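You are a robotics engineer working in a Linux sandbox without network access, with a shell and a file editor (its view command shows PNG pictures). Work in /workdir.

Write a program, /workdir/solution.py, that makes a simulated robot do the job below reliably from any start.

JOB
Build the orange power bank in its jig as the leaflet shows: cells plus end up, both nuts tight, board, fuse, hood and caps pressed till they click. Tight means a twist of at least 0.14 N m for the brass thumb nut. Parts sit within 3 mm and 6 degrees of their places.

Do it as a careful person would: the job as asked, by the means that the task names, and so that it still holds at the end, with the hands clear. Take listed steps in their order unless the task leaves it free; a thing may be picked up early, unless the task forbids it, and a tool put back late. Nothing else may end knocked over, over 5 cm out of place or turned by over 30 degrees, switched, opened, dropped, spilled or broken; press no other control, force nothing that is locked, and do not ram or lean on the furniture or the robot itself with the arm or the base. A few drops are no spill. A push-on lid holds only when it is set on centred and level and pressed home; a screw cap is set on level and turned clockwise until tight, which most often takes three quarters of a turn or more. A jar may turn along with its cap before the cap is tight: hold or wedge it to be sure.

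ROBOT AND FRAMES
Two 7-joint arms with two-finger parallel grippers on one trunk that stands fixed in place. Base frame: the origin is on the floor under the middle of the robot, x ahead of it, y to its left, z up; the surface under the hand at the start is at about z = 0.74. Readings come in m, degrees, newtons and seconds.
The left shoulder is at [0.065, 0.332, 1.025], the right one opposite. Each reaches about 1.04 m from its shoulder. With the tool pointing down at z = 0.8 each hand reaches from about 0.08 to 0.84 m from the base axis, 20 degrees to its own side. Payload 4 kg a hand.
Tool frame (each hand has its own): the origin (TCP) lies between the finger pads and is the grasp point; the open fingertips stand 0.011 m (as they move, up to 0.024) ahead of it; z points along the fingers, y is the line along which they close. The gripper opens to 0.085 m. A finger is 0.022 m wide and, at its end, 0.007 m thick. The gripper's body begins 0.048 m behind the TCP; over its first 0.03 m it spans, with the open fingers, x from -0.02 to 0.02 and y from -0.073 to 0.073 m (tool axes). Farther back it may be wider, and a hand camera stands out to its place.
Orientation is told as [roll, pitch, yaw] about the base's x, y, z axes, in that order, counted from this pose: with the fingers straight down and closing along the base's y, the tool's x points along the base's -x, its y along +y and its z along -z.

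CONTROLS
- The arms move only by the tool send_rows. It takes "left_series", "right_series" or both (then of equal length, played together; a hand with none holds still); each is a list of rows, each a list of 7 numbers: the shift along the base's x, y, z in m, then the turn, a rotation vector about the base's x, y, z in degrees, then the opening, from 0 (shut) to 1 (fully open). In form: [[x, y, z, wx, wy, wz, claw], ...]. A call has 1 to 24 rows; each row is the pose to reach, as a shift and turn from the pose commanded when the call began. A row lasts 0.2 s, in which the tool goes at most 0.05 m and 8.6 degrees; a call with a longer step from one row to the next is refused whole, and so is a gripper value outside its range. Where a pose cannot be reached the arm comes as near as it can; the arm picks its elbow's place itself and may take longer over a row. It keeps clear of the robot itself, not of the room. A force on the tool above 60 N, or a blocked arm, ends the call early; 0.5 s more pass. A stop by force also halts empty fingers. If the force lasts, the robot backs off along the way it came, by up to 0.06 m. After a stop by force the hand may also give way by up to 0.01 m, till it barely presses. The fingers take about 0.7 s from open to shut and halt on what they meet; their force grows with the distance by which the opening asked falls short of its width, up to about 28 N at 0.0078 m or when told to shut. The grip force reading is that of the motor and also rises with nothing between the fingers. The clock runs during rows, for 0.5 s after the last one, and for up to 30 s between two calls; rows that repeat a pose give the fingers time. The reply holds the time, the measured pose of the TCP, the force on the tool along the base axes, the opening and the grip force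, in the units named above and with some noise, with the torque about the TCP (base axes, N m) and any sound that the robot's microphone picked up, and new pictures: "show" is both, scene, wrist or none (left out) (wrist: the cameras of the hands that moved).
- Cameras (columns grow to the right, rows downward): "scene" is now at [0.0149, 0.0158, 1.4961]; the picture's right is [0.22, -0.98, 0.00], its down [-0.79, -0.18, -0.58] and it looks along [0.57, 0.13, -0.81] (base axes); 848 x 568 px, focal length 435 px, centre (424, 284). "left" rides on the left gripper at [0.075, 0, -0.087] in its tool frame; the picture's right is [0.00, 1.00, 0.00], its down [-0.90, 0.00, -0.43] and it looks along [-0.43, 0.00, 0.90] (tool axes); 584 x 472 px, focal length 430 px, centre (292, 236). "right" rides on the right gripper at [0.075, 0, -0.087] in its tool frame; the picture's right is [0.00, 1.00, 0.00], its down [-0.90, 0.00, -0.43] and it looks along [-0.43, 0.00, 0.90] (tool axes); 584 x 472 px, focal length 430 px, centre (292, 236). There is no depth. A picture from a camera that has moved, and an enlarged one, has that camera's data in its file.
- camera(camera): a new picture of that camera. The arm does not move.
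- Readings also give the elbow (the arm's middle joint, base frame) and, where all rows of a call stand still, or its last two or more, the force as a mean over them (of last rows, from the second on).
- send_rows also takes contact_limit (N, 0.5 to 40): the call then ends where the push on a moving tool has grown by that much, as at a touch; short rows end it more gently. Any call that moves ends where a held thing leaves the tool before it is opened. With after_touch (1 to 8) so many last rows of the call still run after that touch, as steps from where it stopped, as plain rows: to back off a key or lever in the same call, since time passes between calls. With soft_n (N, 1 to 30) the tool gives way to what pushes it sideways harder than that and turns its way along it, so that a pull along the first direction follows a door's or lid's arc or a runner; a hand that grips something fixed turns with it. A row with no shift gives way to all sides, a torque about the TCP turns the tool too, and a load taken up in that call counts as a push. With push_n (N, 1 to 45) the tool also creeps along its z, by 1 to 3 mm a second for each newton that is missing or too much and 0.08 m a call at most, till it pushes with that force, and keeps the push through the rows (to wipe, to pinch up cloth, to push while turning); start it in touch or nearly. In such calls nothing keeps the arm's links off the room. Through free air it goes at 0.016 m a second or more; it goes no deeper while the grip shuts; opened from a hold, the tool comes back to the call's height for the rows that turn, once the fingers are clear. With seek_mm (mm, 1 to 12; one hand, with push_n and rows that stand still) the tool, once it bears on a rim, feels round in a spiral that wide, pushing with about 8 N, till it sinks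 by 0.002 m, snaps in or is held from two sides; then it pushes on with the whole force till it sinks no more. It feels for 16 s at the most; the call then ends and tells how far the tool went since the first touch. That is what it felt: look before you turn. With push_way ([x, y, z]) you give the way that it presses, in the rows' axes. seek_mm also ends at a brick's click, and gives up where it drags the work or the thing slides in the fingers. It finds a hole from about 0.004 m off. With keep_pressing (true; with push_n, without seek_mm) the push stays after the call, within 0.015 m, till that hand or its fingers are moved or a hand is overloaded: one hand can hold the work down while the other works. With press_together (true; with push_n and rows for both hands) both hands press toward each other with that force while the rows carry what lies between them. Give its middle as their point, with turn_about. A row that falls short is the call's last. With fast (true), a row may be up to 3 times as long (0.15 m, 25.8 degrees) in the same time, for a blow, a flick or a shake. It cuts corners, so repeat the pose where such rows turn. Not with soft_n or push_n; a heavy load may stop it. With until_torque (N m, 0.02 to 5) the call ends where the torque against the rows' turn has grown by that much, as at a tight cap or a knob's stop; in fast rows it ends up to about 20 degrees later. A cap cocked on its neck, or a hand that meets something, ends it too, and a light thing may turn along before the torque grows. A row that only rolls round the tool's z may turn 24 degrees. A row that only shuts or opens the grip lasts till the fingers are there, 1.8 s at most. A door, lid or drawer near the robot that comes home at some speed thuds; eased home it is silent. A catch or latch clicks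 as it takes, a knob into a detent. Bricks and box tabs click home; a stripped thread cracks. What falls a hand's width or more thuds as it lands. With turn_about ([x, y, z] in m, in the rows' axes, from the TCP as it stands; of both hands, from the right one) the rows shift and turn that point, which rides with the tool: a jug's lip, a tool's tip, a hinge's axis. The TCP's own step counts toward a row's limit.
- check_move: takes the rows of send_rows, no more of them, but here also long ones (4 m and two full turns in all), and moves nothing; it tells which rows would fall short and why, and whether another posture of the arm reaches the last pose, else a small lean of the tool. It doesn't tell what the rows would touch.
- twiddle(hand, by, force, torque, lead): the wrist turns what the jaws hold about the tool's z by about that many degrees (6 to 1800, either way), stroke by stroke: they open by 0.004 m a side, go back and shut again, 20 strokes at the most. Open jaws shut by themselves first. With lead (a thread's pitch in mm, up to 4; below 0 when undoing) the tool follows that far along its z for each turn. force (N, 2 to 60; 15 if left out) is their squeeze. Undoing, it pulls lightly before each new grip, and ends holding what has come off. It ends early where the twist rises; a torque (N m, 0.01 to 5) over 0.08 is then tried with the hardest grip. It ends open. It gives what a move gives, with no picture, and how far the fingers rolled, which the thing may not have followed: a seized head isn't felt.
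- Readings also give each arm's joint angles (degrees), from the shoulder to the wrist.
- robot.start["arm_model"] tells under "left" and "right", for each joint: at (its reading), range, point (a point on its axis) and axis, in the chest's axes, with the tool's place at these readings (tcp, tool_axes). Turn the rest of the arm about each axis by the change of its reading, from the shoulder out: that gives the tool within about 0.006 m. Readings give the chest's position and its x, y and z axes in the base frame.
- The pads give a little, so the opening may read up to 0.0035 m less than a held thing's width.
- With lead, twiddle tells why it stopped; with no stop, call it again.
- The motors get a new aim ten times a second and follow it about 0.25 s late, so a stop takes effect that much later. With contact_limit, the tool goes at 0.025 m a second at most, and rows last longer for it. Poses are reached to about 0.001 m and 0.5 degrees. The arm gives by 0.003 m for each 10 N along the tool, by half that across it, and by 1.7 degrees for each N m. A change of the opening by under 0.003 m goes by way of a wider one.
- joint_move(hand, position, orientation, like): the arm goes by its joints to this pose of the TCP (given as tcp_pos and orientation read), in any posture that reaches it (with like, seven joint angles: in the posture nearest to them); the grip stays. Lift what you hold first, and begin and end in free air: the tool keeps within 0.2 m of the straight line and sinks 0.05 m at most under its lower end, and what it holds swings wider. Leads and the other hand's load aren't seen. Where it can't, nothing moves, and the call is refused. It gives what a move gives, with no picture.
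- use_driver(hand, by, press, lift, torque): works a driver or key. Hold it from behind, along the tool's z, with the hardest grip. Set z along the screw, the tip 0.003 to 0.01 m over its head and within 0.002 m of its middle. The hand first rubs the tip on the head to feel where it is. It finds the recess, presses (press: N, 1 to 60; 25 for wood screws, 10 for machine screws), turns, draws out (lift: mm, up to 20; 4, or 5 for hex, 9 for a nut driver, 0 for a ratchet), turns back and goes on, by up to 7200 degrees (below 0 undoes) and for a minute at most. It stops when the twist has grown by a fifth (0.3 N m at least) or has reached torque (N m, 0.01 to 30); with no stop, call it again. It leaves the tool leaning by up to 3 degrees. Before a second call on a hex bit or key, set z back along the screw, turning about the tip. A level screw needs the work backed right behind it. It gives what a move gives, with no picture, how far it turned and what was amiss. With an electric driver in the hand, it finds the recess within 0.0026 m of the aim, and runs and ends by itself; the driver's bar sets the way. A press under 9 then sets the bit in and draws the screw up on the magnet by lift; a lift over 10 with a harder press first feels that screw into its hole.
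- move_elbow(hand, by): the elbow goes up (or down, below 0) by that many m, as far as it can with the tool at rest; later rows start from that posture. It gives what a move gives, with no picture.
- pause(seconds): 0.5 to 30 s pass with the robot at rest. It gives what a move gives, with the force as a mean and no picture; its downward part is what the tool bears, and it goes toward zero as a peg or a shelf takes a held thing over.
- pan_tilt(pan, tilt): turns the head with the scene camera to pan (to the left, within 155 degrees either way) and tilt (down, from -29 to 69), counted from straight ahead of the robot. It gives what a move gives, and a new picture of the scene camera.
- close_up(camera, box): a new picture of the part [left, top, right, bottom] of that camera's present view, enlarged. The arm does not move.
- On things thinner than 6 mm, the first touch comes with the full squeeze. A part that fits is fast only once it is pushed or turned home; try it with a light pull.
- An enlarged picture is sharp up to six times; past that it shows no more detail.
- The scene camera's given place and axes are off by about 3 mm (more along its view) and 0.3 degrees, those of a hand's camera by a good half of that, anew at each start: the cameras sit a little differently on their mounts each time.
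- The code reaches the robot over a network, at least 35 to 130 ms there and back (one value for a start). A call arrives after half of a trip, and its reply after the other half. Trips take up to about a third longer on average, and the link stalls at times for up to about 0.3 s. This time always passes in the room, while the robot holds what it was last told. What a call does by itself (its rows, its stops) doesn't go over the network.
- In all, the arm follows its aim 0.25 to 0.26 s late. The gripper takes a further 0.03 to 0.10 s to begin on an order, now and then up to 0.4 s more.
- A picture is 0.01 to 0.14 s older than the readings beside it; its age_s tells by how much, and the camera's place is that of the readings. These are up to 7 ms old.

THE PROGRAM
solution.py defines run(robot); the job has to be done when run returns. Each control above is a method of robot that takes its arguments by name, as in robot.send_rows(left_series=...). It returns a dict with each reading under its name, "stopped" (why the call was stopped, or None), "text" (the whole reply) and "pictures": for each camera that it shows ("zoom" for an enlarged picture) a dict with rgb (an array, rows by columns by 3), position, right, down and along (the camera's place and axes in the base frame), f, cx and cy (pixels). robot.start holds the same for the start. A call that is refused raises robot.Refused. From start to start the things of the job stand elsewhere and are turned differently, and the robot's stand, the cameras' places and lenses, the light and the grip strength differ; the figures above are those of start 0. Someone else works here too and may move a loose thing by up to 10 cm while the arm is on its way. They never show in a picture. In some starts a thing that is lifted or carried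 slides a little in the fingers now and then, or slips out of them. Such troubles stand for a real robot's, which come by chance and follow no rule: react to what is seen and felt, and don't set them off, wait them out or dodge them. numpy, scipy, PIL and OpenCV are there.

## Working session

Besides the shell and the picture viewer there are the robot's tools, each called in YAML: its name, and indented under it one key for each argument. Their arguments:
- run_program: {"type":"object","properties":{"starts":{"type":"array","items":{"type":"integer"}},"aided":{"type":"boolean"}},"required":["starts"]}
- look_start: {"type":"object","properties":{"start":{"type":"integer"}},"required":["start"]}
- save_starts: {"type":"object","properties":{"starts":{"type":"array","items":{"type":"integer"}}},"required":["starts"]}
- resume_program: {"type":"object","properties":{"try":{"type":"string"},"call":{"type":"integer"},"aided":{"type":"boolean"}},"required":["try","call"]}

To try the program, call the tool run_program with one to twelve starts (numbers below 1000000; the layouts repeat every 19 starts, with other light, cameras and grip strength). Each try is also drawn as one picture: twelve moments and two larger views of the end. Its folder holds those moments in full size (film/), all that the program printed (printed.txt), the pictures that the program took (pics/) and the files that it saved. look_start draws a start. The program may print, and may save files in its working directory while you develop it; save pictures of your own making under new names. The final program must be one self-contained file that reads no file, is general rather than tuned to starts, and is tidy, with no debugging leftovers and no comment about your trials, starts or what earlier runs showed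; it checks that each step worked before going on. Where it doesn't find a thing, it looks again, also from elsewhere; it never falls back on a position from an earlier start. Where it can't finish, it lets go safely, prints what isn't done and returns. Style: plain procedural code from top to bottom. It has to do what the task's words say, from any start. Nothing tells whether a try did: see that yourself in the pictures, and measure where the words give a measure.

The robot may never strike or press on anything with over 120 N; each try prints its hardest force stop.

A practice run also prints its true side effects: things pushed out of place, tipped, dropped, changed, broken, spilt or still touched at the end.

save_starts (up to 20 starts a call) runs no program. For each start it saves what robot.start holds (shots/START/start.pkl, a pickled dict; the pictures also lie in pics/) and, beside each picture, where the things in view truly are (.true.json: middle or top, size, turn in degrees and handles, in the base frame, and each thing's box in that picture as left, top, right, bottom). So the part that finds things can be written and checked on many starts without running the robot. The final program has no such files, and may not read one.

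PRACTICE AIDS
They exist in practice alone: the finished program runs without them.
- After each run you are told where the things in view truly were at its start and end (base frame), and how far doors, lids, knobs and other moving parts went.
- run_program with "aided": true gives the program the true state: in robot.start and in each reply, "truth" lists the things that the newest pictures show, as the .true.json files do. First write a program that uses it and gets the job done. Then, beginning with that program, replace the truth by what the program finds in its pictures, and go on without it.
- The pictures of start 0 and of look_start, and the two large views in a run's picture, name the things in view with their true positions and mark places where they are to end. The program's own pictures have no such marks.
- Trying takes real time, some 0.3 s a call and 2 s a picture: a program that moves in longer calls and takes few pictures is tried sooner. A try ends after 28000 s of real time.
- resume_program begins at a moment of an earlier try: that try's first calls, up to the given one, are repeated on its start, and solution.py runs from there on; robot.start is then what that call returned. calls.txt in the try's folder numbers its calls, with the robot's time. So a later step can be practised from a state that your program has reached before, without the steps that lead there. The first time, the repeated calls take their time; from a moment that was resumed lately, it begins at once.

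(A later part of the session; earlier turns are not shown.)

```bash
cd /workdir; cat src/c_fit.py src/c2_grip.py
```

```text
from b_shapes import *  #dev
# ---------------------------------------------------------------- fitting shapes to pictures

SHADES = {"light": (0.33, 0.33, 0.33), "dark": (-0.33, -0.33, -0.33), "any": (0.33, 0.33, 0.33),
          "teal": (-1, 0.8, 0.2), "red": (1, -0.7, -0.3), "not red": (-1, 0.7, 0.3), "blue": (-1, 0, 1),
          "not blue": (1, 0, -1), "yellow": (0.5, 0.5, -1), "orange": (1, 0, -1)}


def project(pic, points):
    d = apply(inv(pic["T"]), points)
    return d[..., :2] / np.maximum(d[..., 2:], 1) * pic["f"] + pic["centre"]


def in_view(pic, uv, border=4):
    return ((uv > border) & (uv < np.array(pic["log"].shape[1::-1]) - border)).all(-1)


def sample(image, uv):
    uv = (uv - 0.5).astype(np.float32)
    return cv2.remap(image, uv[..., 0], uv[..., 1], cv2.INTER_LINEAR, borderMode=cv2.BORDER_REPLICATE)


def hidden(shape, T, points, eye, grow=-0.15):
    """Tells for each point whether the shape lies between it and the eye."""
    points, eye = apply(inv(T), points), apply(inv(T), eye)
    hit = np.zeros(len(points), bool)
    for normals, offsets in shape["planes"]:
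        t = (offsets + grow - points @ normals.T) / ((rate := (eye - points) @ normals.T) + 1e-9)
        hit |= np.maximum(np.where(rate < 0, t, 0).max(1), 0) < np.where(rate >= 0, t, 1).min(1)
    return hit


def silhouette(pic, shape, T, grow=0.0):
    mask = np.zeros(pic["log"].shape[:2], np.uint8)
    for hull in shape["hulls"]:
        outline = cv2.convexHull(np.int32(project(pic, apply(T, hull))))
        cv2.fillConvexPoly(mask, outline, 1)
        width = 2 * grow * pic["f"] / norm(apply(T, hull.mean(0)) - pic["T"][:3, 3])
        cv2.polylines(mask, [outline], True, 1, int(np.clip(width, 1, 200)))
    return mask > 0


def find_edges(shape, T, pic, reach):
    """Looks across the shape's visible outline, as far as reach, for the picture's edges."""
    eye = pic["T"][:3, 3]
    to_eye = unit(apply(inv(T), eye) - shape["point"])
    a, b = (to_eye * shape["face"]).sum(1), (to_eye * shape["other_face"]).sum(1)
    i = np.flatnonzero(np.where(shape["is_mark"], a > 0.3, a * b < 0))
    X = apply(T, shape["point"][i])
    uv = project(pic, X)
    seen = in_view(pic, uv) & ~hidden(shape, T, X, eye)
    seen[seen] = ~pic["covered"][tuple(np.int32(uv[seen]).T[::-1])]
    i, X, uv = i[seen], X[seen], uv[seen]
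    if len(i) < 3:
        return None
    tangent = shape["tangent"][i] @ T[:3, :3].T
    across = np.cross(unit(X - eye), tangent)
    length = shape["length"][i] * norm(across)
    across = unit(across) * np.sign((across * (shape["outward"][i] @ T[:3, :3].T)).sum(1))[:, None]
    normal = unit((across @ pic["T"][:3, :3])[:, :2])
    scale = ((project(pic, X + 0.1 * across) - uv) * normal).sum(1) * 10 + 1e-6
    span = max(reach * scale.mean(), 2.5)
    pitch = max(span / 16, 0.5)
    gap = int(np.ceil(max(1.5, 0.15 * scale.mean()) / pitch))
    steps = np.arange(-round(span / pitch) - gap, round(span / pitch) + gap + 1) * pitch
    line, aside = uv[:, None] + steps[:, None] * normal[:, None], normal[:, None, ::-1] * (1.5, -1.5)
    colours = sum(sample(pic["log"], line + s * aside) for s in (-1, 0, 1)) / 3
    profile = (colours * np.array([SHADES[key] for key in shape["key"][i]])[:, None]).sum(2)
    drop, at = profile[:, :-2 * gap] - profile[:, 2 * gap:], steps[gap:-gap]
    drop = np.where((shape["key"][i] == "any")[:, None], np.abs(drop), drop)
    best = np.argmax(np.minimum(drop, 0.3 + 0.3 * drop) * np.exp(-0.7 * (at / span) ** 2), 1)
    near = np.clip(best[:, None] + np.arange(-gap, gap + 1), 0, len(at) - 1)
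    mass = np.take_along_axis(drop, near, 1)
    strength = mass.max(1)
    mass = np.maximum(mass - 0.5 * strength[:, None], 1e-6)
    offset = (mass * at[near]).sum(1) / mass.sum(1)
    return dict(index=i, X=X, across=across, error=offset / scale, scale=scale, length=length, normal=normal,
                uv=uv + offset[:, None] * normal, weight=length * np.clip(strength / 0.1 - 0.4, 0, 1))


def fit(shape, T, pics, reaches, spread=(30, 30, 30, 30, 30, 30), guess=None, axes=np.eye(3)):
    """Draws the pose onto the edges in the pictures. The spread tells how far it is likely to be
    shifted along and turned about the axes from the guess. Returns the pose and the share of
    the outline that was found."""
    guess = T if guess is None else guess
    basis = np.kron(np.eye(2), axes)
    prior = basis @ np.diag(1 / np.square(spread)) @ basis.T
    for reach in reaches:
        found = [e for pic in pics if (e := find_edges(shape, T, pic, reach))]
        if not found:
            return T, 0.0
        e = {key: np.concatenate([each[key] for each in found]) for key in found[0]}
        centre = apply(T, shape["middle"])
        J = np.c_[e["across"], np.radians(np.cross(e["X"] - centre, e["across"]))]
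        drift = np.r_[centre - apply(guess, shape["middle"]), turn_between(guess, T)]
        noise, rest = np.maximum(reach / 4, 0.35 / e["scale"]), e["error"] / 2
        for _ in range(4):
            w = e["weight"] / (noise ** 2 + rest ** 2) / 10
            step = np.linalg.solve(J.T * w @ J + prior, J.T * w @ e["error"] - prior @ drift)
            rest = e["error"] - J @ step
        T = frame(centre + step[:3], turn(step[3:])) @ shifted(T, -centre)
    agreed = e["weight"] * np.exp(-(rest / (reach / 2 + 0.7 / e["scale"])) ** 2)
    return T, agreed.sum() / (e["length"].sum() + 10)


from c_fit import *  #dev
# ---------------------------------------------------------------- the gripper

MOUNT = frame([75, 0, -87], np.array([[0, 1, 0], [-0.9026, 0, -0.4305], [-0.4305, 0, 0.9026]]).T)


def fingertip(width):
    """How far the fingertips stand ahead of the TCP at this opening."""
    return np.sqrt(57.5 ** 2 - (width / 2 - 5.5) ** 2) - 33


def lattice(x, y, z):
    return np.stack(np.meshgrid(x, y, z), -1).reshape(-1, 3)


def finger(width, opening):
    """Points on the pad, its backing and the links of one finger, between two openings."""
    tip, y = fingertip(width), opening / 2
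    rim = [(0, 0), (3, 0), (6, 0), (8.5, 0.7), (10.3, 2.5), (11, 5), (11, 8), (11, 12), (11, 17), (11, 23), (11, 30)]
    pad = [(side * x, across, tip - back) for x, back in rim for side in (-1, 1)
           for across in np.linspace(width / 2, y + 6.5, 2 + int((opening - width + 13) / 8))]
    backing = lattice([-7, -2.5, 2.5, 7], [y + 10, y + 13.5], [tip - 6, tip - 14, tip - 24])
    links = np.r_[lattice([-20, -10, 0, 10, 20], [width / 2, y + 8, y + 16], [tip - 38, tip - 48]),
                  lattice([-12, 0, 12], [y + 24], [tip - 34]), lattice([-14, 0, 14], [y + 33], [tip - 45])]
    return np.array(pad), backing, links


def gripper(width, opening):
    """Points on the two fingertips, and points on the rest of the hand and the wrist."""
    pad, backing, links = finger(width, opening)
    half = np.r_[links, lattice([-16, 0, 16], np.linspace(opening / 2 + 33, 64 + opening / 8, 3)[1:], [-52, -66, -85]),
                 lattice([-20, -7, 7, 20], [0, 12, 24], [-48]), lattice([60, 72, 85, 97], [0, 12, 24], [-68, -113]),
                 lattice([97], [0, 12, 24], [-83, -98]), lattice([-28, -41, -54], [0, 12, 24], [-68, -120])]
    rings = [np.c_[disc(d, corners=16), np.full(16, z)] for d, z in ((76, -72), (80, -110), (90, -160), (96, -230), (110, -310))]
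    tips = np.r_[pad, backing]
    return np.r_[tips, tips * (1, -1, 1)], np.vstack([half, half * (1, -1, 1), *rings])


def finger_mask(pic, tool, opening):
    """Where the hand's own fingers stand in its camera's picture."""
    mask = np.zeros(pic["log"].shape[:2], np.uint8)
    pad, backing, links = finger(opening, opening)
    for piece in (np.r_[pad, pad - 12 * UP], np.r_[backing, links, links - 20 * UP]):
        for side in (1, -1):
            outline = cv2.convexHull(np.int32(np.clip(project(pic, apply(tool, piece * (1, side, 1))), -9000, 9000)))
            cv2.fillConvexPoly(mask, outline, 1)
            cv2.polylines(mask, [outline], True, 1, int(pic["f"] / 60))
    return mask > 0
```

```bash
cd /workdir; cat src/d_find.py; cat dev/mot.py
```

```text
from c2_grip import *  #dev
# ---------------------------------------------------------------- finding things

# Ranges of lightness and saturation (logarithms against the bench top) and of hue.
COLOURS = {
    "jig": [(-3, -0.55), (0, 0.17), (0, 360)], "hood": [(-1.2, 0.4), (0.45, 2), (75, 97)],
    "cell": [(-1.6, 0.3), (0.2, 2), (175, 218)], "rack": [(-1, -0.3), (0.035, 0.2), (240, 320)],
    "bar": [(-0.6, -0.12), (0.035, 0.16), (250, 320)], "plate": [(-1.5, -0.3), (0.4, 2), (15, 48)],
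    "board": [(-1.3, 0.1), (0.2, 2), (240, 288)], "spacer": [(0.07, 1), (0, 0.11), (0, 360)],
    "nut": [(-1.2, 0.7), (0.15, 1.1), (96, 135)], "fuse": [(-1, 0.5), (0.35, 2), (99, 130)],
    "blue cap": [(-1.1, 0.3), (0.22, 2), (238, 280)], "black cap": [(-3, -0.85), (0, 0.17), (0, 360)]}
COUNT = {"cell": 8, "nut": 2, "black cap": 2}
SMALL = ("fuse", "nut", "blue cap", "black cap")
ROUND = ("cell", "nut", "blue cap")
MISTAKEN_FOR = {"jig": ("rack", "bar", "black cap"), "rack": ("bar", "black cap"), "bar": ("black cap",),
                "hood": ("plate", "fuse", "nut", "black cap"), "cell": ("cell", "nut", "black cap"),
                "plate": ("fuse", "nut", "black cap"), "board": ("blue cap", "black cap")}
ON_SIDE, ON_END, OVERTURNED = turn([90, 0, 0]), turn([0, 90, 0]), turn([180, 0, 0])
RESTS = {"cell": [np.eye(3), ON_END], "nut": [np.eye(3), ON_END], "blue cap": [np.eye(3), ON_END, OVERTURNED],
         "fuse": [ON_SIDE, np.eye(3), ON_END, OVERTURNED], "black cap": [np.eye(3), ON_SIDE, ON_END, OVERTURNED]}
PITCH = 1.5
BENCH = np.stack(np.meshgrid(np.arange(-335, 420, PITCH), np.arange(-315, 235, PITCH)), -1)


def tint(pic):
    if "tint" not in pic:
        pixels = pic["log"][::4, ::4][~pic["covered"][::4, ::4]]
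        low, high = np.percentile(pixels.mean(1), [45, 95])
        log = pic["log"] - np.median(pixels[(pixels.mean(1) >= low) & (pixels.mean(1) <= high)], 0)
        red, green = log[..., 0] - log[..., 1], log[..., 1] - log[..., 2]
        pic["tint"] = np.dstack([log.mean(2), np.hypot(red, green), (np.degrees(np.arctan2(green, red)) + 30) % 360])
    return pic["tint"]


def coloured(pic, kind):
    if kind not in pic:
        pic[kind] = cv2.inRange(tint(pic), *map(tuple, np.transpose(COLOURS[kind]).tolist())) > 0
        if kind == "nut":
            pic[kind] |= tint(pic)[..., 0] > 0.33
    return pic[kind]


def from_above(pics, masks, blinds, z):
    """Lays each picture's mask on the bench at height z; NaN where the picture doesn't show it."""
    points, layers = apply(S["bench"], np.dstack([BENCH, np.full(BENCH.shape[:2], z)])), []
    for pic, mask, blind in zip(pics, masks, blinds):
        uv = project(pic, points)
        layers.append(np.where(in_view(pic, uv), sample(np.float32(np.where(blind, np.nan, mask)), uv), np.nan))
    return np.array(layers)


def stencil(shape, T):
    """The view from above: the body counts for, its holes and its surroundings against."""
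    half = int(shape["size"] / 2 / PITCH) + 6
    body, holes = np.zeros((2, 2 * half + 1, 2 * half + 1), np.uint8)
    cv2.fillConvexPoly(body, cv2.convexHull(np.int32(np.round(apply(T, shape["hulls"][0])[:, :2] / PITCH + half))), 1)
    for outline, z, key in shape["marks"] if tilt(T) < 1 and shape is not SHAPES["jig"] else ():
        ring = outline.mean(0) + 0.8 * (outline - outline.mean(0))
        cv2.fillConvexPoly(holes, np.int32(np.round(ring @ T[:2, :2].T / PITCH + T[:2, 3] / PITCH + half)), 1)
    around = cv2.dilate(body, np.ones((9, 9))) > cv2.dilate(body, np.ones((3, 3)))
    against = around + 3.0 * holes
    return np.float32((body > holes) / (body > holes).sum() - against / against.sum())


def resting(kind, R, x=0.0, y=0.0):
    """The pose, against the bench, of a thing that rests there with this turn."""
    shape = SHAPES[kind]
    return frame([*([x, y] - (R @ shape["middle"])[:2]), -(shape["corners"] @ R[2]).min()], R)


def spots(kind, rest, pics, count):
    """The likeliest poses of this kind of thing, judged by colour and outline from above."""
    shape, blinds = SHAPES[kind], [pic["covered"].copy() for pic in pics]
    for thing in S["things"]:
        if kind in MISTAKEN_FOR.get(thing["kind"], ()) or thing["kind"] in SMALL:
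            for pic, blind in zip(pics, blinds):
                blind |= silhouette(pic, SHAPES[thing["kind"]], thing["T"], 2)
    top = apply(resting(kind, rest), shape["hulls"][0])[:, 2].max()
    layers = from_above(pics, [coloured(pic, kind) for pic in pics], blinds, top)
    seen = np.isfinite(layers).sum(0)
    layers = np.nan_to_num(layers)
    for layer in layers if kind in SMALL else ():
        _, label, stats, _ = cv2.connectedComponentsWithStats(np.uint8(layer > 0.5))
        layer[stats[label, cv2.CC_STAT_AREA] * PITCH ** 2 > 1300] = 0
    plan = layers.max(0) if kind in SMALL else layers.sum(0) / np.maximum(seen, 1)
    yaws = [0] if kind in ROUND and rest[2, 2] > 0.9 else np.arange(0, 180, 30 if kind in SMALL else 7.5)
    poses = [resting(kind, turn(yaw * UP) @ rest) for yaw in yaws]
    scores = np.array([cv2.filter2D(np.float32(plan), -1, stencil(shape, T)) for T in poses])
    best, found = scores.max(0), []
    floor = max(0.2, 0.4 * best.max())
    while len(found) < count and best.max() > floor:
        at = np.unravel_index(best.argmax(), best.shape)
        found.append(S["bench"] @ shifted(poses[scores[:, at[0], at[1]].argmax()], [*BENCH[at], 0]))
        best[norm(BENCH - BENCH[at]) < min(shape["size"] / 3, 40) + 6 * (kind in SMALL) - 9 * (kind == "cell")] = 0
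    return found


def match(kind, T, pics):
    """How well the colours in the pictures bear out this pose, from 0 to 1."""
    shape, shared, joint = SHAPES[kind], 0, 30
    for pic in pics:
        mask, body, rim = coloured(pic, kind), silhouette(pic, shape, T), silhouette(pic, shape, T, 4)
        shared += (mask & body & ~pic["covered"]).sum()
        joint += ((mask & rim | body) & ~pic["covered"]).sum()
    return shared / joint


def variants(kind, T):
    """The ways in which a thing seen at about this pose may lie."""
    shape = SHAPES[kind]
    if kind not in SMALL:
        ends = [0] if kind in ("jig", "rack", "bar") or kind == "cell" and tilt(T) < 45 else [0, 180]
        middle = apply(T, shape["middle"])
        return [frame(middle) @ spun(angle) @ shifted(T, -middle) for angle in ends]
    middle, poses = apply(T, shape["middle"]), []
    for rest in RESTS[kind]:
        level = abs(rest[2, 2]) > 0.9
        for yaw in [0] if level and kind in ROUND else range(0, 180 if level else 360, 30):
            R = turn(yaw * UP) @ rest
            poses.append(frame(middle - R @ shape["middle"], R))
    return poses


def settle(kind, guesses, pics, reach, spread):
    """Fits all guesses roughly and the better ones closely; returns the best pose and its score."""
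    shape, results = SHAPES[kind], []
    rough = [(*fit(shape, T, pics, (reach, reach * 0.6, reach * 0.35), spread), T) for T in guesses]
    reaches = [r for r in (5, 3, 2, 1.5, 1, 0.7) if r < max(reach * 0.4, 1.1)]
    for T, _, guess in sorted(rough, key=lambda r: -r[1])[:6]:
        T, share = fit(shape, T, pics, reaches, spread, guess)
        usual = tilt(T) > 60 if kind == "fuse" else tilt(T) < 40
        results.append((T, share * match(kind, T, pics) ** (1 if kind in SMALL else 0.5) * (1 if usual else 0.88)))
    return max(results, key=lambda r: r[1])


def missing(kind):
    return COUNT.get(kind, 1) - sum(thing["kind"] == kind for thing in S["things"])


def take_stock(pics):
    """Adds the things that are still missing to the known ones, as far as the pictures show them."""
    searches = [[(kind, np.eye(3))] for kind in ("hood", "cell", "rack", "bar", "plate", "board", "spacer")]
    for search in searches + [[("cell", ON_END)], [(kind, RESTS[kind][0]) for kind in SMALL]]:
        found = []
        for kind, rest in search:
            stands = kind in ("hood", "cell", "rack", "bar") and rest[2, 2] > 0.9
            spread = (20, 20, 2, 1, 1, 20) if stands else (20, 20, 5, 6, 6, 20)
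            for seed in spots(kind, rest, pics, missing(kind) + 3) if missing(kind) else ():
                near = [pic for pic in pics if in_view(pic, project(pic, apply(seed, SHAPES[kind]["middle"])), -20)]
                T, score = settle(kind, variants(kind, seed), near, 4 if kind in SMALL + ROUND else 12, spread)
                found.append(dict(kind=kind, T=T, score=score, placed=False))
                S.setdefault("dbg", []).append((kind, T, score, match(kind, T, near)))  #dev
        for new in sorted(found, key=lambda thing: -thing["score"]):
            taken = [norm(middle_of(new) - middle_of(t)) < 12 for t in S["things"] if t["kind"] in SMALL + ROUND]
            if new["score"] > 0.2 and missing(new["kind"]) and not any(taken):
                S["things"].append(new)


def middle_of(thing):
    return apply(thing["T"], SHAPES[thing["kind"]]["middle"])


def calibrate(pics, jig, doubt):
    """Finds how a hand's camera sits on its mount, and the jig's pose, from the cell pockets."""
    pockets = make_shape([(rect(1, 1), 0, 1, None)], SHAPES["jig"]["marks"])
    starts = [shifted(jig, doubt * np.array([x, y, 0])) for x in (-1, 0, 1) for y in (-1, 0, 1)]
    jig = max((fit(pockets, T, pics, (6, 4, 3), (20, 20, 1, 0.01, 0.01, 5)) for T in starts), key=lambda r: r[1])[0]
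    jig = frame([*jig[:2, 3], starts[0][2, 3]]) @ spun(heading(jig[:, 0]))
    spread = np.array([2, 2, 2, 0.2, 0.2, 0.2, 5, 5, 1, 1e-3, 1e-3, 2, 0.2])

    def nudge(x):
        return frame(x[:3], turn(x[3:6]))

    def misfit(x):
        errors = []
        for pic, e in found:
            uv = project({**pic, "T": pic["T"] @ nudge(x)}, apply(jig @ nudge(x[6:]), pockets["point"][e["index"]]))
            error = ((uv - e["uv"]) * e["normal"]).sum(1) / e["scale"] + x[12]
            errors.append(error / np.hypot(1, 3 * error / reach) * np.sqrt(e["weight"] / e["length"]))
        return np.concatenate([*errors, x / spread])

    x = np.zeros(13)
    for reach in (4, 3, 2, 1.5, 1, 0.7):
        found = [(pic, e) for pic in pics
                 if (e := find_edges(pockets, jig @ nudge(x[6:]), {**pic, "T": pic["T"] @ nudge(x)}, reach))]
        x = least_squares(misfit, x, x_scale=spread).x
    S["cal"] = x  #dev
    pics = [{**pic, "T": pic["T"] @ nudge(x)} for pic in pics]
    return nudge(x), jig @ nudge(x[6:]), fit(pockets, jig @ nudge(x[6:]), pics, [1], [0.01] * 6)[1]


from vis import *
S = {}
DOWN = np.diag([-1., 1, -1])
UP = np.array([0., 0, 1])
MOUNT = frame([75, 0, -87], np.array([[0, 1, 0], [-0.9026, 0, -0.4305], [-0.4305, 0, 0.9026]]).T)

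def raised(T, by):
    return frame(T[:3, 3] + by * UP, T[:3, :3])
def pointing(twist, lean=(0, 0, 0)):
    return turn(lean) @ turn(UP * twist) @ DOWN
def shoulder(hand):
    return np.array([60, 330 if hand == "left" else -330, 1025])

def posture(hand, T):
    wrist = T[:3, 3] - 309.5 * T[:3, 2] - shoulder(hand)
    span = np.linalg.norm(wrist)
    elbow = np.arccos(np.clip((span ** 2 - 420.8 ** 2 - 314.4 ** 2) / (2 * 420.8 * 314.4), -1, 1))
    lift = np.arccos(wrist[2] / span) - np.arctan2(314.4 * np.sin(elbow), 420.8 + 314.4 * np.cos(elbow))
    swing, lift, elbow = np.degrees([np.arctan2(wrist[1], wrist[0]), lift, elbow])
    M = (turn(UP * swing) @ turn([0, lift + elbow, 0])).T @ T[:3, :3] * (-1, -1, 1)
    roll, bend = np.degrees([np.arctan2(M[1, 2], M[0, 2]), np.arccos(np.clip(M[2, 2], -1, 1))])
    twist = np.degrees(np.arctan2(M[1, 0] - M[0, 1], M[0, 0] + M[1, 1]))
    if abs(roll) > 125:
        roll, bend = roll - 180 * np.sign(roll), -bend
    side = 1 if hand == "left" else -1
    return np.array([-side * swing, lift, 0, elbow, side * roll, bend, side * ((twist - roll + 180) % 360 - 180)])
def reachable(hand, T):
    q = np.abs(posture(hand, T))
    return 25 < q[3] < 138 and q[5] < 112 and q[6] < 168

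def note(reply):
    if "left_tcp_pos" in reply:
        S["reply"] = reply
    extra=[l for l in reply['text'].split('\n') if not l.startswith(('time_s','left_','right_','chest','head pan')) and 'joints allow' not in l]
    if extra: print('  >',' | '.join(extra)[:300])
    return reply
def tcp(hand):
    R = Rotation.from_euler("xyz", S["reply"][hand + "_orientation"], degrees=True).as_matrix() @ DOWN
    return frame(1000 * np.array(S["reply"][hand + "_tcp_pos"]), R)

def move(hand, *path, grip=None, **options):
    if grip is not None:
        S["grip"][hand] = grip
    poses = [tcp(hand)]
    for T in path or poses[:]:
        A = poses[-1]
        shift, spin = T[:3, 3] - A[:3, 3], turn_between(A, T)
        n = int(max(np.linalg.norm(shift) / 44, np.linalg.norm(spin) / 8.2)) + 1
        poses += [frame(A[:3, 3] + s * shift, turn(s * spin) @ A[:3, :3]) for s in np.arange(1, n + 1) / n]
    for first in range(0, len(poses) - 1, 16):
        A = poses[first]
        rows = [[*(T[:3, 3] - A[:3, 3]) / 1000, *turn_between(A, T), S["grip"][hand] / 85] for T in poses[first + 1:first + 17]]
        reply = note(S["robot"].send_rows(**{hand + "_series": np.array(rows).tolist()}, **options))
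        if reply["stopped"]:
            break
    return reply

def swing(hand, T):
    angles = Rotation.from_matrix(T[:3, :3] @ DOWN).as_euler("xyz", degrees=True)
    t=S['reply']['time_s']; q=np.array(S['reply'][hand+'_joint angles'])
    r=note(S["robot"].joint_move(hand=hand, position=(T[:3, 3] / 1000).tolist(), orientation=angles.tolist(), like=posture(hand, T).tolist()))

    return r

def travel(hand, T, grip=None):
    A = tcp(hand)
    start, end = (raised(P, max(0, S["table"] + 180 - P[2, 3])) for P in (A, T))
    change = np.abs(posture(hand, end) - S["reply"][hand + "_joint angles"])
    if change[2] < 12 and change[6] < 90 and np.linalg.norm(turn_between(A, T)) < 32:
        return move(hand, start, end, T, grip=grip)
    near, far = (frame(np.minimum(P[:3, 3], [S["back"] - 30, S["wall"] - 130, 2000]), P[:3, :3]) for P in (start, end))
    if np.abs(near - A).max() > 3:
        move(hand, start, near, grip=grip)
    reply = swing(hand, far)
    return move(hand, end, T, grip=grip) if np.abs(far - T).max() > 1 or grip is not None else reply

def viewpoint(X, distance, R):
    return frame(X - R @ apply(MOUNT, [0, 0, distance]), R)
```

```bash
cd /workdir; cat dev/survey.py dev/b2.py dev/t.py dev/t2.py dev/t4.py dev/par.sh dev/sheet.py; ls runs; ls dev/sv dev/data
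```

```text
import sys,os,pickle,time; sys.path.insert(0,'/workdir/dev')
from mot import *
np.set_printoptions(precision=1,suppress=True,linewidth=200)
OUT={}
def keep(name,r,cam,hand=None):
    p=dict(r['pictures'][cam]); p['truth']=r.get('truth'); p['hand']=hand
    p['rgb']=cv2.imencode('.png',p['rgb'])[1]
    if hand: p['tcp']=tcp(hand); p['op']=S['reply'][hand+'_opening']*1000
    OUT[name]=p; return r
def look(hand,name,X,size=None):
    if size is None: return keep(name,S['robot'].camera(camera=hand),hand,hand)
    pic=dict(T=tcp(hand)@MOUNT,f=430.,c=np.array([292,236.])); u,v=project(pic,X); b=np.clip(430*size/2/np.linalg.norm(X-pic['T'][:3,3]),40,235); a=b*584/472
    u=np.clip(u,a,584-a); v=np.clip(v,b,472-b)
    return keep(name,S['robot'].close_up(camera=hand,box=[float(u-a),float(v-b),float(u+a),float(v+b)]),'zoom',hand)
def aim(hand,X,d,options):
    x,y,_=X-shoulder(hand); az=np.degrees(np.arctan2(y,x))
    for extra,dt,ds in sorted([(e,t,s) for e in(0,10,20,30,40) for t in(0,-45,-90) for s in(0,15)],key=lambda a:a[0]-a[1]/2+a[2]):
      for tw,out,side in options:
        R=pointing(az+180+tw+dt,turn(UP*az)@[side+ds,-out-extra,0]); T=viewpoint(X,d,R)
        pts=apply(T,[[97,25,-70],[97,-25,-70],[0,80,-40],[0,-80,-40],[0,0,25],[0,0,-310]])
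        if reachable(hand,T) and (pts[:,1]<S['wall']-np.array([15,15,15,15,15,70])).all() and (pts[:,0]-(pts[:,2]-740)*.577<S['back']-15).all(): return T
def run(robot):
    t0=time.time(); S.update(robot=robot,reply=robot.start,grip=dict(left=85,right=85),wall=495,back=778,table=740)
    note(robot.joint_move(hand='right',position=[.3,-.42,1.02],orientation=[0,0,160],like=[-20,0,0,115,0,65,0]))
    A=tcp('left'); move('left',frame([330,270,1030],A[:3,:3]))
    note(robot.joint_move(hand='left',position=[.27,.3,1.02],orientation=[0,0,170],like=[8,-10,0,120,0,70,0])); print('parked',S['reply']['time_s'],S['reply']['left_joint angles'],S['reply']['right_joint angles'])
    r=keep('scene',note(robot.pan_tilt(pan=15,tilt=54)),'scene'); p=OUT['scene']; w=p['f']*.44; h=w*p['cy']/p['cx']
    cells=np.array([t['centre'] for t in robot.start['truth']+r['truth'] if 'teal' in t['name'] and t['foot_top_z'][0]>.742])*1000
    dx,dy=np.round((cells[:,:2].min(0)-[644,270])/50)*50; print('offset',dx,dy); S['wall']+=dy; S['back']+=dx
    keep('scene_zoom',robot.close_up(camera='scene',box=[p['cx']-w,p['cy']-h,p['cx']+w,p['cy']+h]),'zoom')
    JIG=frame([540.4+dx,155.2+dy,740],turn([0,0,-90])); X=apply(JIG,[0,0,48]); OUT['jig']=JIG
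    for k,(tw,lean,shift) in enumerate(((180,0,70),(180,0,-70),(90,25,0),(270,10,0))):
        R=pointing(tw)@turn([0,lean,0]); T=viewpoint(X+[0,shift,0],200,R); print('cal',k,reachable('left',T)); travel('left',T); look('left',f'cal{k}',X,150)
    things={}
    for k,(x,y) in enumerate(((-210,-110),(-210,130),(0,130),(210,130),(210,-110),(0,-110))):
        X=apply(JIG,[x,y,0]); T=aim('left',X,330,[(0,10 if y<0 else 25,0)]); travel('left',T); r=look('left',f'sweep{k}',X)
        for t in r['truth']:
            if any(n in t['name'] for n in('teal cell','spacer','contact plate','thumb nut','control board','fuse','orange hood','button cap','dust cap')): things[t['name'],tuple(t['centre'])]=t
    OUT['things']=things=list(things.values()); print('swept',S['reply']['time_s'],len(things))
    for k,t in sorted(enumerate(things),key=lambda a:a[1]['centre'][1]):
        if 'teal' in t['name'] and t['foot_top_z'][0]>.742 and t['tilt']<3: continue
        X=np.array(t['centre'])*1000; size=max(t['size'])*1000+45
        for j,opt in enumerate(([(0,0,0)],[(0,32,0),(0,5,32),(0,5,-32),(0,-25,0)])):
            T=aim('left',X,250 if size>100 else 220,opt)
            if T is None: print('no view',t['name'],X); continue
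            travel('left',T); look('left',f'part{k}_{j}',X,size)
    travel('left',frame([270,300,1020],pointing(170))); X=apply(JIG,[0,0,48])
    for k,(d,o,shift) in enumerate(((200,(0,20,0),(70,-50,0)),(200,(0,20,0),(-70,50,0)),(220,(-80,20,0),(0,0,0)),(220,(80,20,0),(0,0,0)))):
        T=aim('right',X+shift,d,[o])
        if T is None: print('no right view',k); continue
        travel('right',T); look('right',f'rcal{k}',X,170)
    s=int(os.path.basename(os.getcwd()).split('start')[-1]) if 'start' in os.path.basename(os.getcwd()) else None
    pickle.dump(OUT,open('survey.pkl','wb')); print('done',S['reply']['time_s'],os.getcwd(),time.time()-t0)
import sys,pickle; sys.path.insert(0,'/workdir/dev')
from vis import *
import kin
np.set_printoptions(precision=1,suppress=True,linewidth=200)
S={}; DOWN=np.diag([-1.,1,-1])
def note(r):
    if 'left_tcp_pos' in r: S['r']=r
    extra=[l for l in r['text'].split('\n') if not l.startswith(('time_s','left_','right_','chest','head pan')) and 'joints allow' not in l]
    if extra: print('  >',' | '.join(extra)[:420])
    return r
def tcp(h): return frame(np.array(S['r'][h+'_tcp_pos'])*1000,kin.ori(S['r'][h+'_orientation']))
def init(robot,g=None):
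    S['robot']=robot; S['r']=robot.start; S['grip']={h:S['r'][h+'_opening']*1000 if S['r'][h+'_grasp_force']<10 else 0 for h in('left','right')}; S['aim']={h:tcp(h) for h in('left','right')}
def call(h,rows,**kw):
    return note(S['robot'].send_rows(**{h+'_series':[[float(v) for v in x] for x in rows]},**kw))
def go(h,T=None,grip=None,hold=0,step=45,**kw):
    A=tcp(h); keep=T is None; T=A if T is None else T
    d=T[:3,3]-A[:3,3]; w=turn_between(A,T)
    if grip is not None: S['grip'][h]=grip
    n=int(max(1,np.ceil(np.linalg.norm(d)/step),np.ceil(np.linalg.norm(w)/8.4))); k=int(np.ceil(n/(24-hold))); n=int(np.ceil(n/k))
    for j in range(k):
        rows=[[*(d*i/n/k/1000),*(w*i/n/k),min(1,S['grip'][h]/85)] for i in range(1,n+1)]; rows+=[rows[-1]]*hold
        r=call(h,rows,**kw)
        if r['stopped']: break
    if not keep: S['aim'][h]=T.copy()
    return r
def jmove(h,T):
    q,e=kin.ik(S['robot'].start['arm_model'][h] if 'arm_model' in S['robot'].start else pickle.load(open('/workdir/shots/0/start.pkl','rb'))['arm_model'][h],T[:3,3]/1000,T[:3,:3],[0,30,0,90,0,60,0])
    r=note(S['robot'].joint_move(hand=h,position=(T[:3,3]/1000).tolist(),orientation=kin.rpy(T[:3,:3]).tolist(),like=q.tolist())); S['aim'][h]=T.copy(); return r
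def Z(x,y,z,yaw=90,lean=(0,0,0)): return frame([x,y,z],turn(lean)@turn([0,0,yaw])@DOWN)
def up(T,dz): T=T.copy(); T[2,3]+=dz; return T
def tip(w): return -33+np.sqrt(57.5**2-(w/2-5.5)**2)
def st(h='left',n=''):
    r=S['r']; print(n,f"t={r['time_s']} p={tcp(h)[:3,3]} e={tcp(h)[:3,3]-S['aim'][h][:3,3]} o={r[h+'_orientation']} F={r[h+'_force']} T={r[h+'_ft_torque']} op={r[h+'_opening']*1000:.1f} gf={r[h+'_grasp_force']}")
MOUNT=frame([75,0,-87],np.array([[0,1,0],[-.9026,0,-.4305],[-.4305,0,.9026]]).T)
def snap(h,X,size,name=None):
    pic=dict(T=tcp(h)@MOUNT,f=430.,c=np.array([292,236.])); u,v=project(pic,X); a=np.clip(430*size/2/np.linalg.norm(X-pic['T'][:3,3]),48,292); b=a*472/584
    u=np.clip(u,a,584-a); v=np.clip(v,b,472-b)
    r=S['robot'].close_up(camera=h,box=[float(u-a),float(v-b),float(u+a),float(v+b)]); z=dict(r['pictures']['zoom']); z['tcp']=tcp(h); z['op']=S['r'][h+'_opening']*1000
    if name: pickle.dump(z,open(f'/workdir/dev/data/{name}.pkl','wb'))
    return r
def truth(r,*names):
    for t in r.get('truth',[]):
        if any(n in t['name'] for n in names): print('   TRUE',t['name'],t['centre'],t['yaw'],t['tilt'],t['foot_top_z'])
def park():
    jmove('right',Z(270,-300,1050,90)); jmove('left',Z(400,250,1000,90))
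JIG=frame([540.4,155.2,740],turn([0,0,-90.03]))
def J(x,y,z,yaw=90): return Z(*apply(JIG,[x,y,z]),yaw)

def fine(h,T,tol=.4,n=4):
    for i in range(n):
        e=tcp(h)[:3,3]-T[:3,3]
        if np.hypot(*e[:2])<tol and abs(e[2])<1 and np.linalg.norm(turn_between(tcp(h),T))<.35: break
        go(h,T)
    S['aim'][h]=T.copy()
    return i
def grasp(h,G,op,above=75,name=''):
    go(h,up(G,above),grip=op); go(h,up(G,8)); go(h,G,contact_limit=8); fine(h,G,.7,2); go(h,grip=0); st(h,name); go(h,up(G,above)); return inv(G)@up(G,0)
def place(h,P,depth,f=6,above=25):
    go(h,up(P,above)); go(h,up(P,5)); n=fine(h,P); st(h,f'  above{n}')
    r=go(h,up(P,-depth),contact_limit=f); st(h,'  in'); return r

def over(h,T,z):
    A=tcp(h); A[2,3]=max(z,A[2,3]); go(h,A); B=T.copy(); B[2,3]=A[2,3]; go(h,B)
def roll(h,yaw,grip,step=23,hold=0,**kw):
    A=tcp(h); T=Z(0,0,0,yaw); w=turn_between(A,T); n=int(np.ceil(abs(w[2])/step))
    z=A[:3,2]; a=w@z; S['grip'][h]=grip
    rows=[[0,0,0,0,0,0,grip/85]]+[[0,0,0,*(z*a*i/n),grip/85] for i in range(1,n+1)]
    return call(h,rows+[rows[-1]]*hold,**kw)
import sys,pickle,glob,time; sys.path[:0]=['/workdir/src','/workdir/dev']
from d_find import *
from sheet import sheet
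np.set_printoptions(precision=2,suppress=True,linewidth=200)
def mk(p,fix=np.eye(4)):
    rgb=p['rgb'] if p['rgb'].ndim==3 else cv2.imdecode(p['rgb'],1)
    R=Rotation.from_matrix(np.c_[p['right'],p['down'],p['along']]).as_matrix()
    return dict(rgb=rgb,log=cv2.GaussianBlur(np.log(rgb+np.float32(12)),(0,0),.8),T=frame(np.array(p['position'])*1000,R)@fix,f=p['f'],centre=np.array([p['cx'],p['cy']]),covered=np.zeros(rgb.shape[:2],bool),tcp=p.get('tcp'),op=p.get('op'),truth=p.get('truth'))
def raw(s): return pickle.load(open(sorted(glob.glob(f'/workdir/runs/*_start{s}/survey.pkl'))[-1],'rb'))
def draw(pic,items,reach=None,txt=None,s=1):
    im=cv2.resize(pic['rgb'] if 'rgb' in pic else np.uint8(np.clip(np.exp(pic['log'])-12,0,255)),None,fx=s,fy=s,interpolation=cv2.INTER_CUBIC).copy()
    for k,T in items:
        e=find_edges(SHAPES[k],T,pic,reach or 1)
        if not e: continue
        for u in project(pic,e['X']): cv2.circle(im,tuple(np.int32((u*s-.5)*16)),14,(255,0,255),-1,cv2.LINE_AA,4)
        if reach:
            for u,w in zip(e['uv'],e['weight']/e['length']):
                if w>.3: cv2.circle(im,tuple(np.int32((u*s-.5)*16)),12,(0,255,0),-1,cv2.LINE_AA,4)
    if txt: cv2.putText(im,txt,(5,30),0,1,(255,255,0),2)
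    return im
NAME={'teal cell':'cell','white cell spacer':'spacer','red contact plate':'plate','brass thumb nut':'nut','blue control board':'board','yellow fuse':'fuse','orange hood':'hood','blue button cap':'blue cap','black dust cap':'black cap'}
def tpose(t):
    k=NAME[t['name']]; R=turn(UP*t['yaw'])@turn([90 if t['tilt']>60 else 0,0,0]); return k,frame(np.array(t['centre'])*1000-R@SHAPES[k]['middle'],R)
def mkw(p,fix=np.eye(4)):
    q=mk(p,fix); q['covered']=finger_mask(q,q['tcp'],q['op']); return q
from t import *
ims=[]
for s in map(int,sys.argv[1:]):
    t0=time.time(); O=raw(s); S['bench']=J=O['jig']; L=pickle.load(open(f'sv/cal{s}.pkl','rb'))[0]; pics=[mkw(O[f'sweep{i}'],L) for i in range(6)]; S['dbg']=[]
    known=S['things']=[dict(kind='jig',T=J,placed=True)]; take_stock(pics)
    out=[]
    for t in O['things']:
        k,T=tpose(t); c=[x for x in known if x['kind']==k]
        if not c: out.append(f'{k} MISSING'); continue
        x=min(c,key=lambda x:norm(middle_of(x)-np.array(t['centre'])*1000)); d=norm(middle_of(x)-np.array(t['centre'])*1000); dy=(heading(x['T'][:,0])-t['yaw']+180)%360-180
        if k in('fuse','black cap'): dy=(dy+90)%180-90
        if k in ROUND: dy=0
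        if d>4 or abs(dy)>6 or abs(tilt(x['T'])-t['tilt'])>8: out.append(f'{k} d={d:.0f} dyaw={dy:.0f} tilt {tilt(x["T"]):.0f}/{t["tilt"]}')
    acc=lambda T:any(T is x['T'] for x in known)
    lo=[f'{k}:{a:.2f}/{m:.2f}' for k,T,a,m in S['dbg'] if acc(T) and a<.35]; hi=[f'{k}:{a:.2f}/{m:.2f}' for k,T,a,m in S['dbg'] if not acc(T) and a>.25 and k in SMALL and not any(norm(middle_of(x)-apply(T,SHAPES[k]['middle']))<11 for x in known)]
    print(s,len(known),f'{time.time()-t0:.0f}s',out,'LO',lo,'HI',hi,flush=True)
    pickle.dump(known,open(f'/tmp/known{s}.pkl','wb'))
ims=[draw(p,[(x['kind'],x['T']) for x in known]) for p in pics]
for im,p in zip(ims,pics): im[...,1][p['covered']]+=40
sheet(ims)
from t import *
for s in map(int,sys.argv[1:]):
    t0=time.time(); O=raw(s); J=O['jig']; S['bench']=frame([565,205,740],turn([0,0,-90])); S['dbg']=[]
    known=[]; take_stock([mk(O['scene_zoom'])],known,['jig']); T=known[0]['T']; T=frame([*T[:2,3],740],turn(UP*(-90+(heading(T[:,0])+180)%180-90)))
    e0=T[:3,3]-J[:3,3]; sc=[round(d[2],2) for d in S['dbg']]
    pics=[mkw(O[f'cal{i}']) for i in range(4)]
    L,T,r=calibrate(pics,T,8); xl=S['cal']
    rp=[mkw(O[f'rcal{i}']) for i in range(4) if f'rcal{i}' in O]; Rr,T2,r2=calibrate(rp,T,0)
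    print(s,(T[:3,3]-J[:3,3]).round(1),(T2[:3,3]-J[:3,3]).round(1),f'{heading(T[:,0]):.2f} r={r:.2f} {r2:.2f}',xl[:6].round(1),S['cal'][:6].round(1),f'{time.time()-t0:.0f}s',flush=True)
    pickle.dump((L,Rr,T),open(f'/workdir/dev/sv/cal{s}.pkl','wb'))
export OMP_NUM_THREADS=1 OPENBLAS_NUM_THREADS=1; (python $1 19 21 23 25 27 29 31 33 35 37 > /tmp/o1 2>&1 & python $1 20 22 24 26 28 30 32 34 36 >/tmp/o2 2>&1; wait); sort -s -n -k1,1 /tmp/o1 /tmp/o2 | tr -d "'"
import pickle,sys
from PIL import Image
def sheet(ims,out='/tmp/a.png',cols=3,scale=1.0):
    ims=[Image.fromarray(i) if not isinstance(i,Image.Image) else i for i in ims]
    if scale!=1: ims=[i.resize((int(i.width*scale),int(i.height*scale)),Image.LANCZOS) for i in ims]
    w=max(i.width for i in ims); h=max(i.height for i in ims); cols=min(cols,len(ims))
    W=Image.new('RGB',(w*cols,h*((len(ims)+cols-1)//cols)))
    for i,m in enumerate(ims): W.paste(m,(w*(i%cols),h*(i//cols)))
    W.save(out)
def D(n): return pickle.load(open(f'/workdir/dev/data/{n}.pkl','rb'))
if __name__=='__main__':
    sheet([D(n)['rgb'] if '/' not in n else Image.open(n) for n in sys.argv[2:]],sys.argv[1])
002_start1
003_start0
004_start0
004_start1
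004_start2
005_start0
006_start0
007_start0
008_start0
009_start0
010_start0
011_start0
012_start0
013_start0
014_start0
015_start0
016_start0
017_start0
018_start0
019_start0
020_start0
021_start0
022_start19
023_start19
023_start20
023_start21
023_start22
024_start23
024_start24
024_start25
024_start26
024_start27
024_start28
024_start29
024_start30
025_start31
025_start32
025_start33
025_start34
025_start35
025_start36
025_start37
026_start19
dev/data:
bar0.pkl
bar1.pkl
black0.pkl
black1.pkl
black_at.pkl
black_h.pkl
black_held.pkl
black_s0.pkl
black_s1.pkl
black_s2.pkl
blue0.pkl
blue1.pkl
blue_at.pkl
blue_h.pkl
blue_held.pkl
blue_s0.pkl
blue_s1.pkl
blue_s2.pkl
board0.pkl
board1.pkl
board_at.pkl
board_h.pkl
board_held.pkl
board_in.pkl
board_pr.pkl
board_s0.pkl
board_s1.pkl
board_s2.pkl
cal0.pkl
cal1.pkl
cal2.pkl
cal3.pkl
cal4.pkl
cal5.pkl
cell_held0.pkl
cell_held7.pkl
cells0.pkl
cells7.pkl
cells8.pkl
done.pkl
fuse0.pkl
fuse1.pkl
fuse_at.pkl
fuse_in.pkl
fuse_l0.pkl
fuse_l1.pkl
fuse_pr.pkl
fuse_r.pkl
fuse_r0.pkl
fuse_r1.pkl
grip0.pkl
grip1.pkl
grip2.pkl
grip3.pkl
grip4.pkl
grip5.pkl
hood0.pkl
hood1.pkl
hood_at.pkl
hood_h.pkl
hood_held.pkl
hood_in.pkl
hood_s0.pkl
hood_s1.pkl
hood_s2.pkl
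jam0.pkl
jam1.pkl
jam2.pkl
jig0.pkl
jig1.pkl
jig2.pkl
jig3.pkl
jig4.pkl
jig5.pkl
jig6.pkl
nut0.pkl
nut1.pkl
nut_h.pkl
nut_held.pkl
nut_on.pkl
nut_s0.pkl
nut_s1.pkl
nut_s2.pkl
nut_tw0.pkl
nut_tw1.pkl
nut_tw11.pkl
nut_tw15.pkl
nut_tw19.pkl
nut_tw2.pkl
nut_tw23.pkl
nut_tw25.pkl
nut_tw3.pkl
nut_tw7.pkl
own1.pkl
own2.pkl
own3.pkl
own4.pkl
plate0.pkl
plate1.pkl
plate_at.pkl
plate_h.pkl
plate_held.pkl
plate_in.pkl
plate_s0.pkl
plate_s1.pkl
plate_s2.pkl
rack0.pkl
rack1.pkl
spacer0.pkl
spacer1.pkl
spacer_at.pkl
spacer_h.pkl
spacer_held.pkl
spacer_in.pkl
spacer_s0.pkl
spacer_s1.pkl
spacer_s2.pkl
tip1.pkl
tip2.pkl
tip3.pkl
tip4.pkl

dev/sv:
cal19.pkl
cal20.pkl
cal21.pkl
cal22.pkl
cal23.pkl
cal24.pkl
cal25.pkl
cal26.pkl
cal27.pkl
cal28.pkl
cal29.pkl
cal30.pkl
cal31.pkl
cal32.pkl
cal33.pkl
cal34.pkl
cal35.pkl
cal36.pkl
cal37.pkl
```

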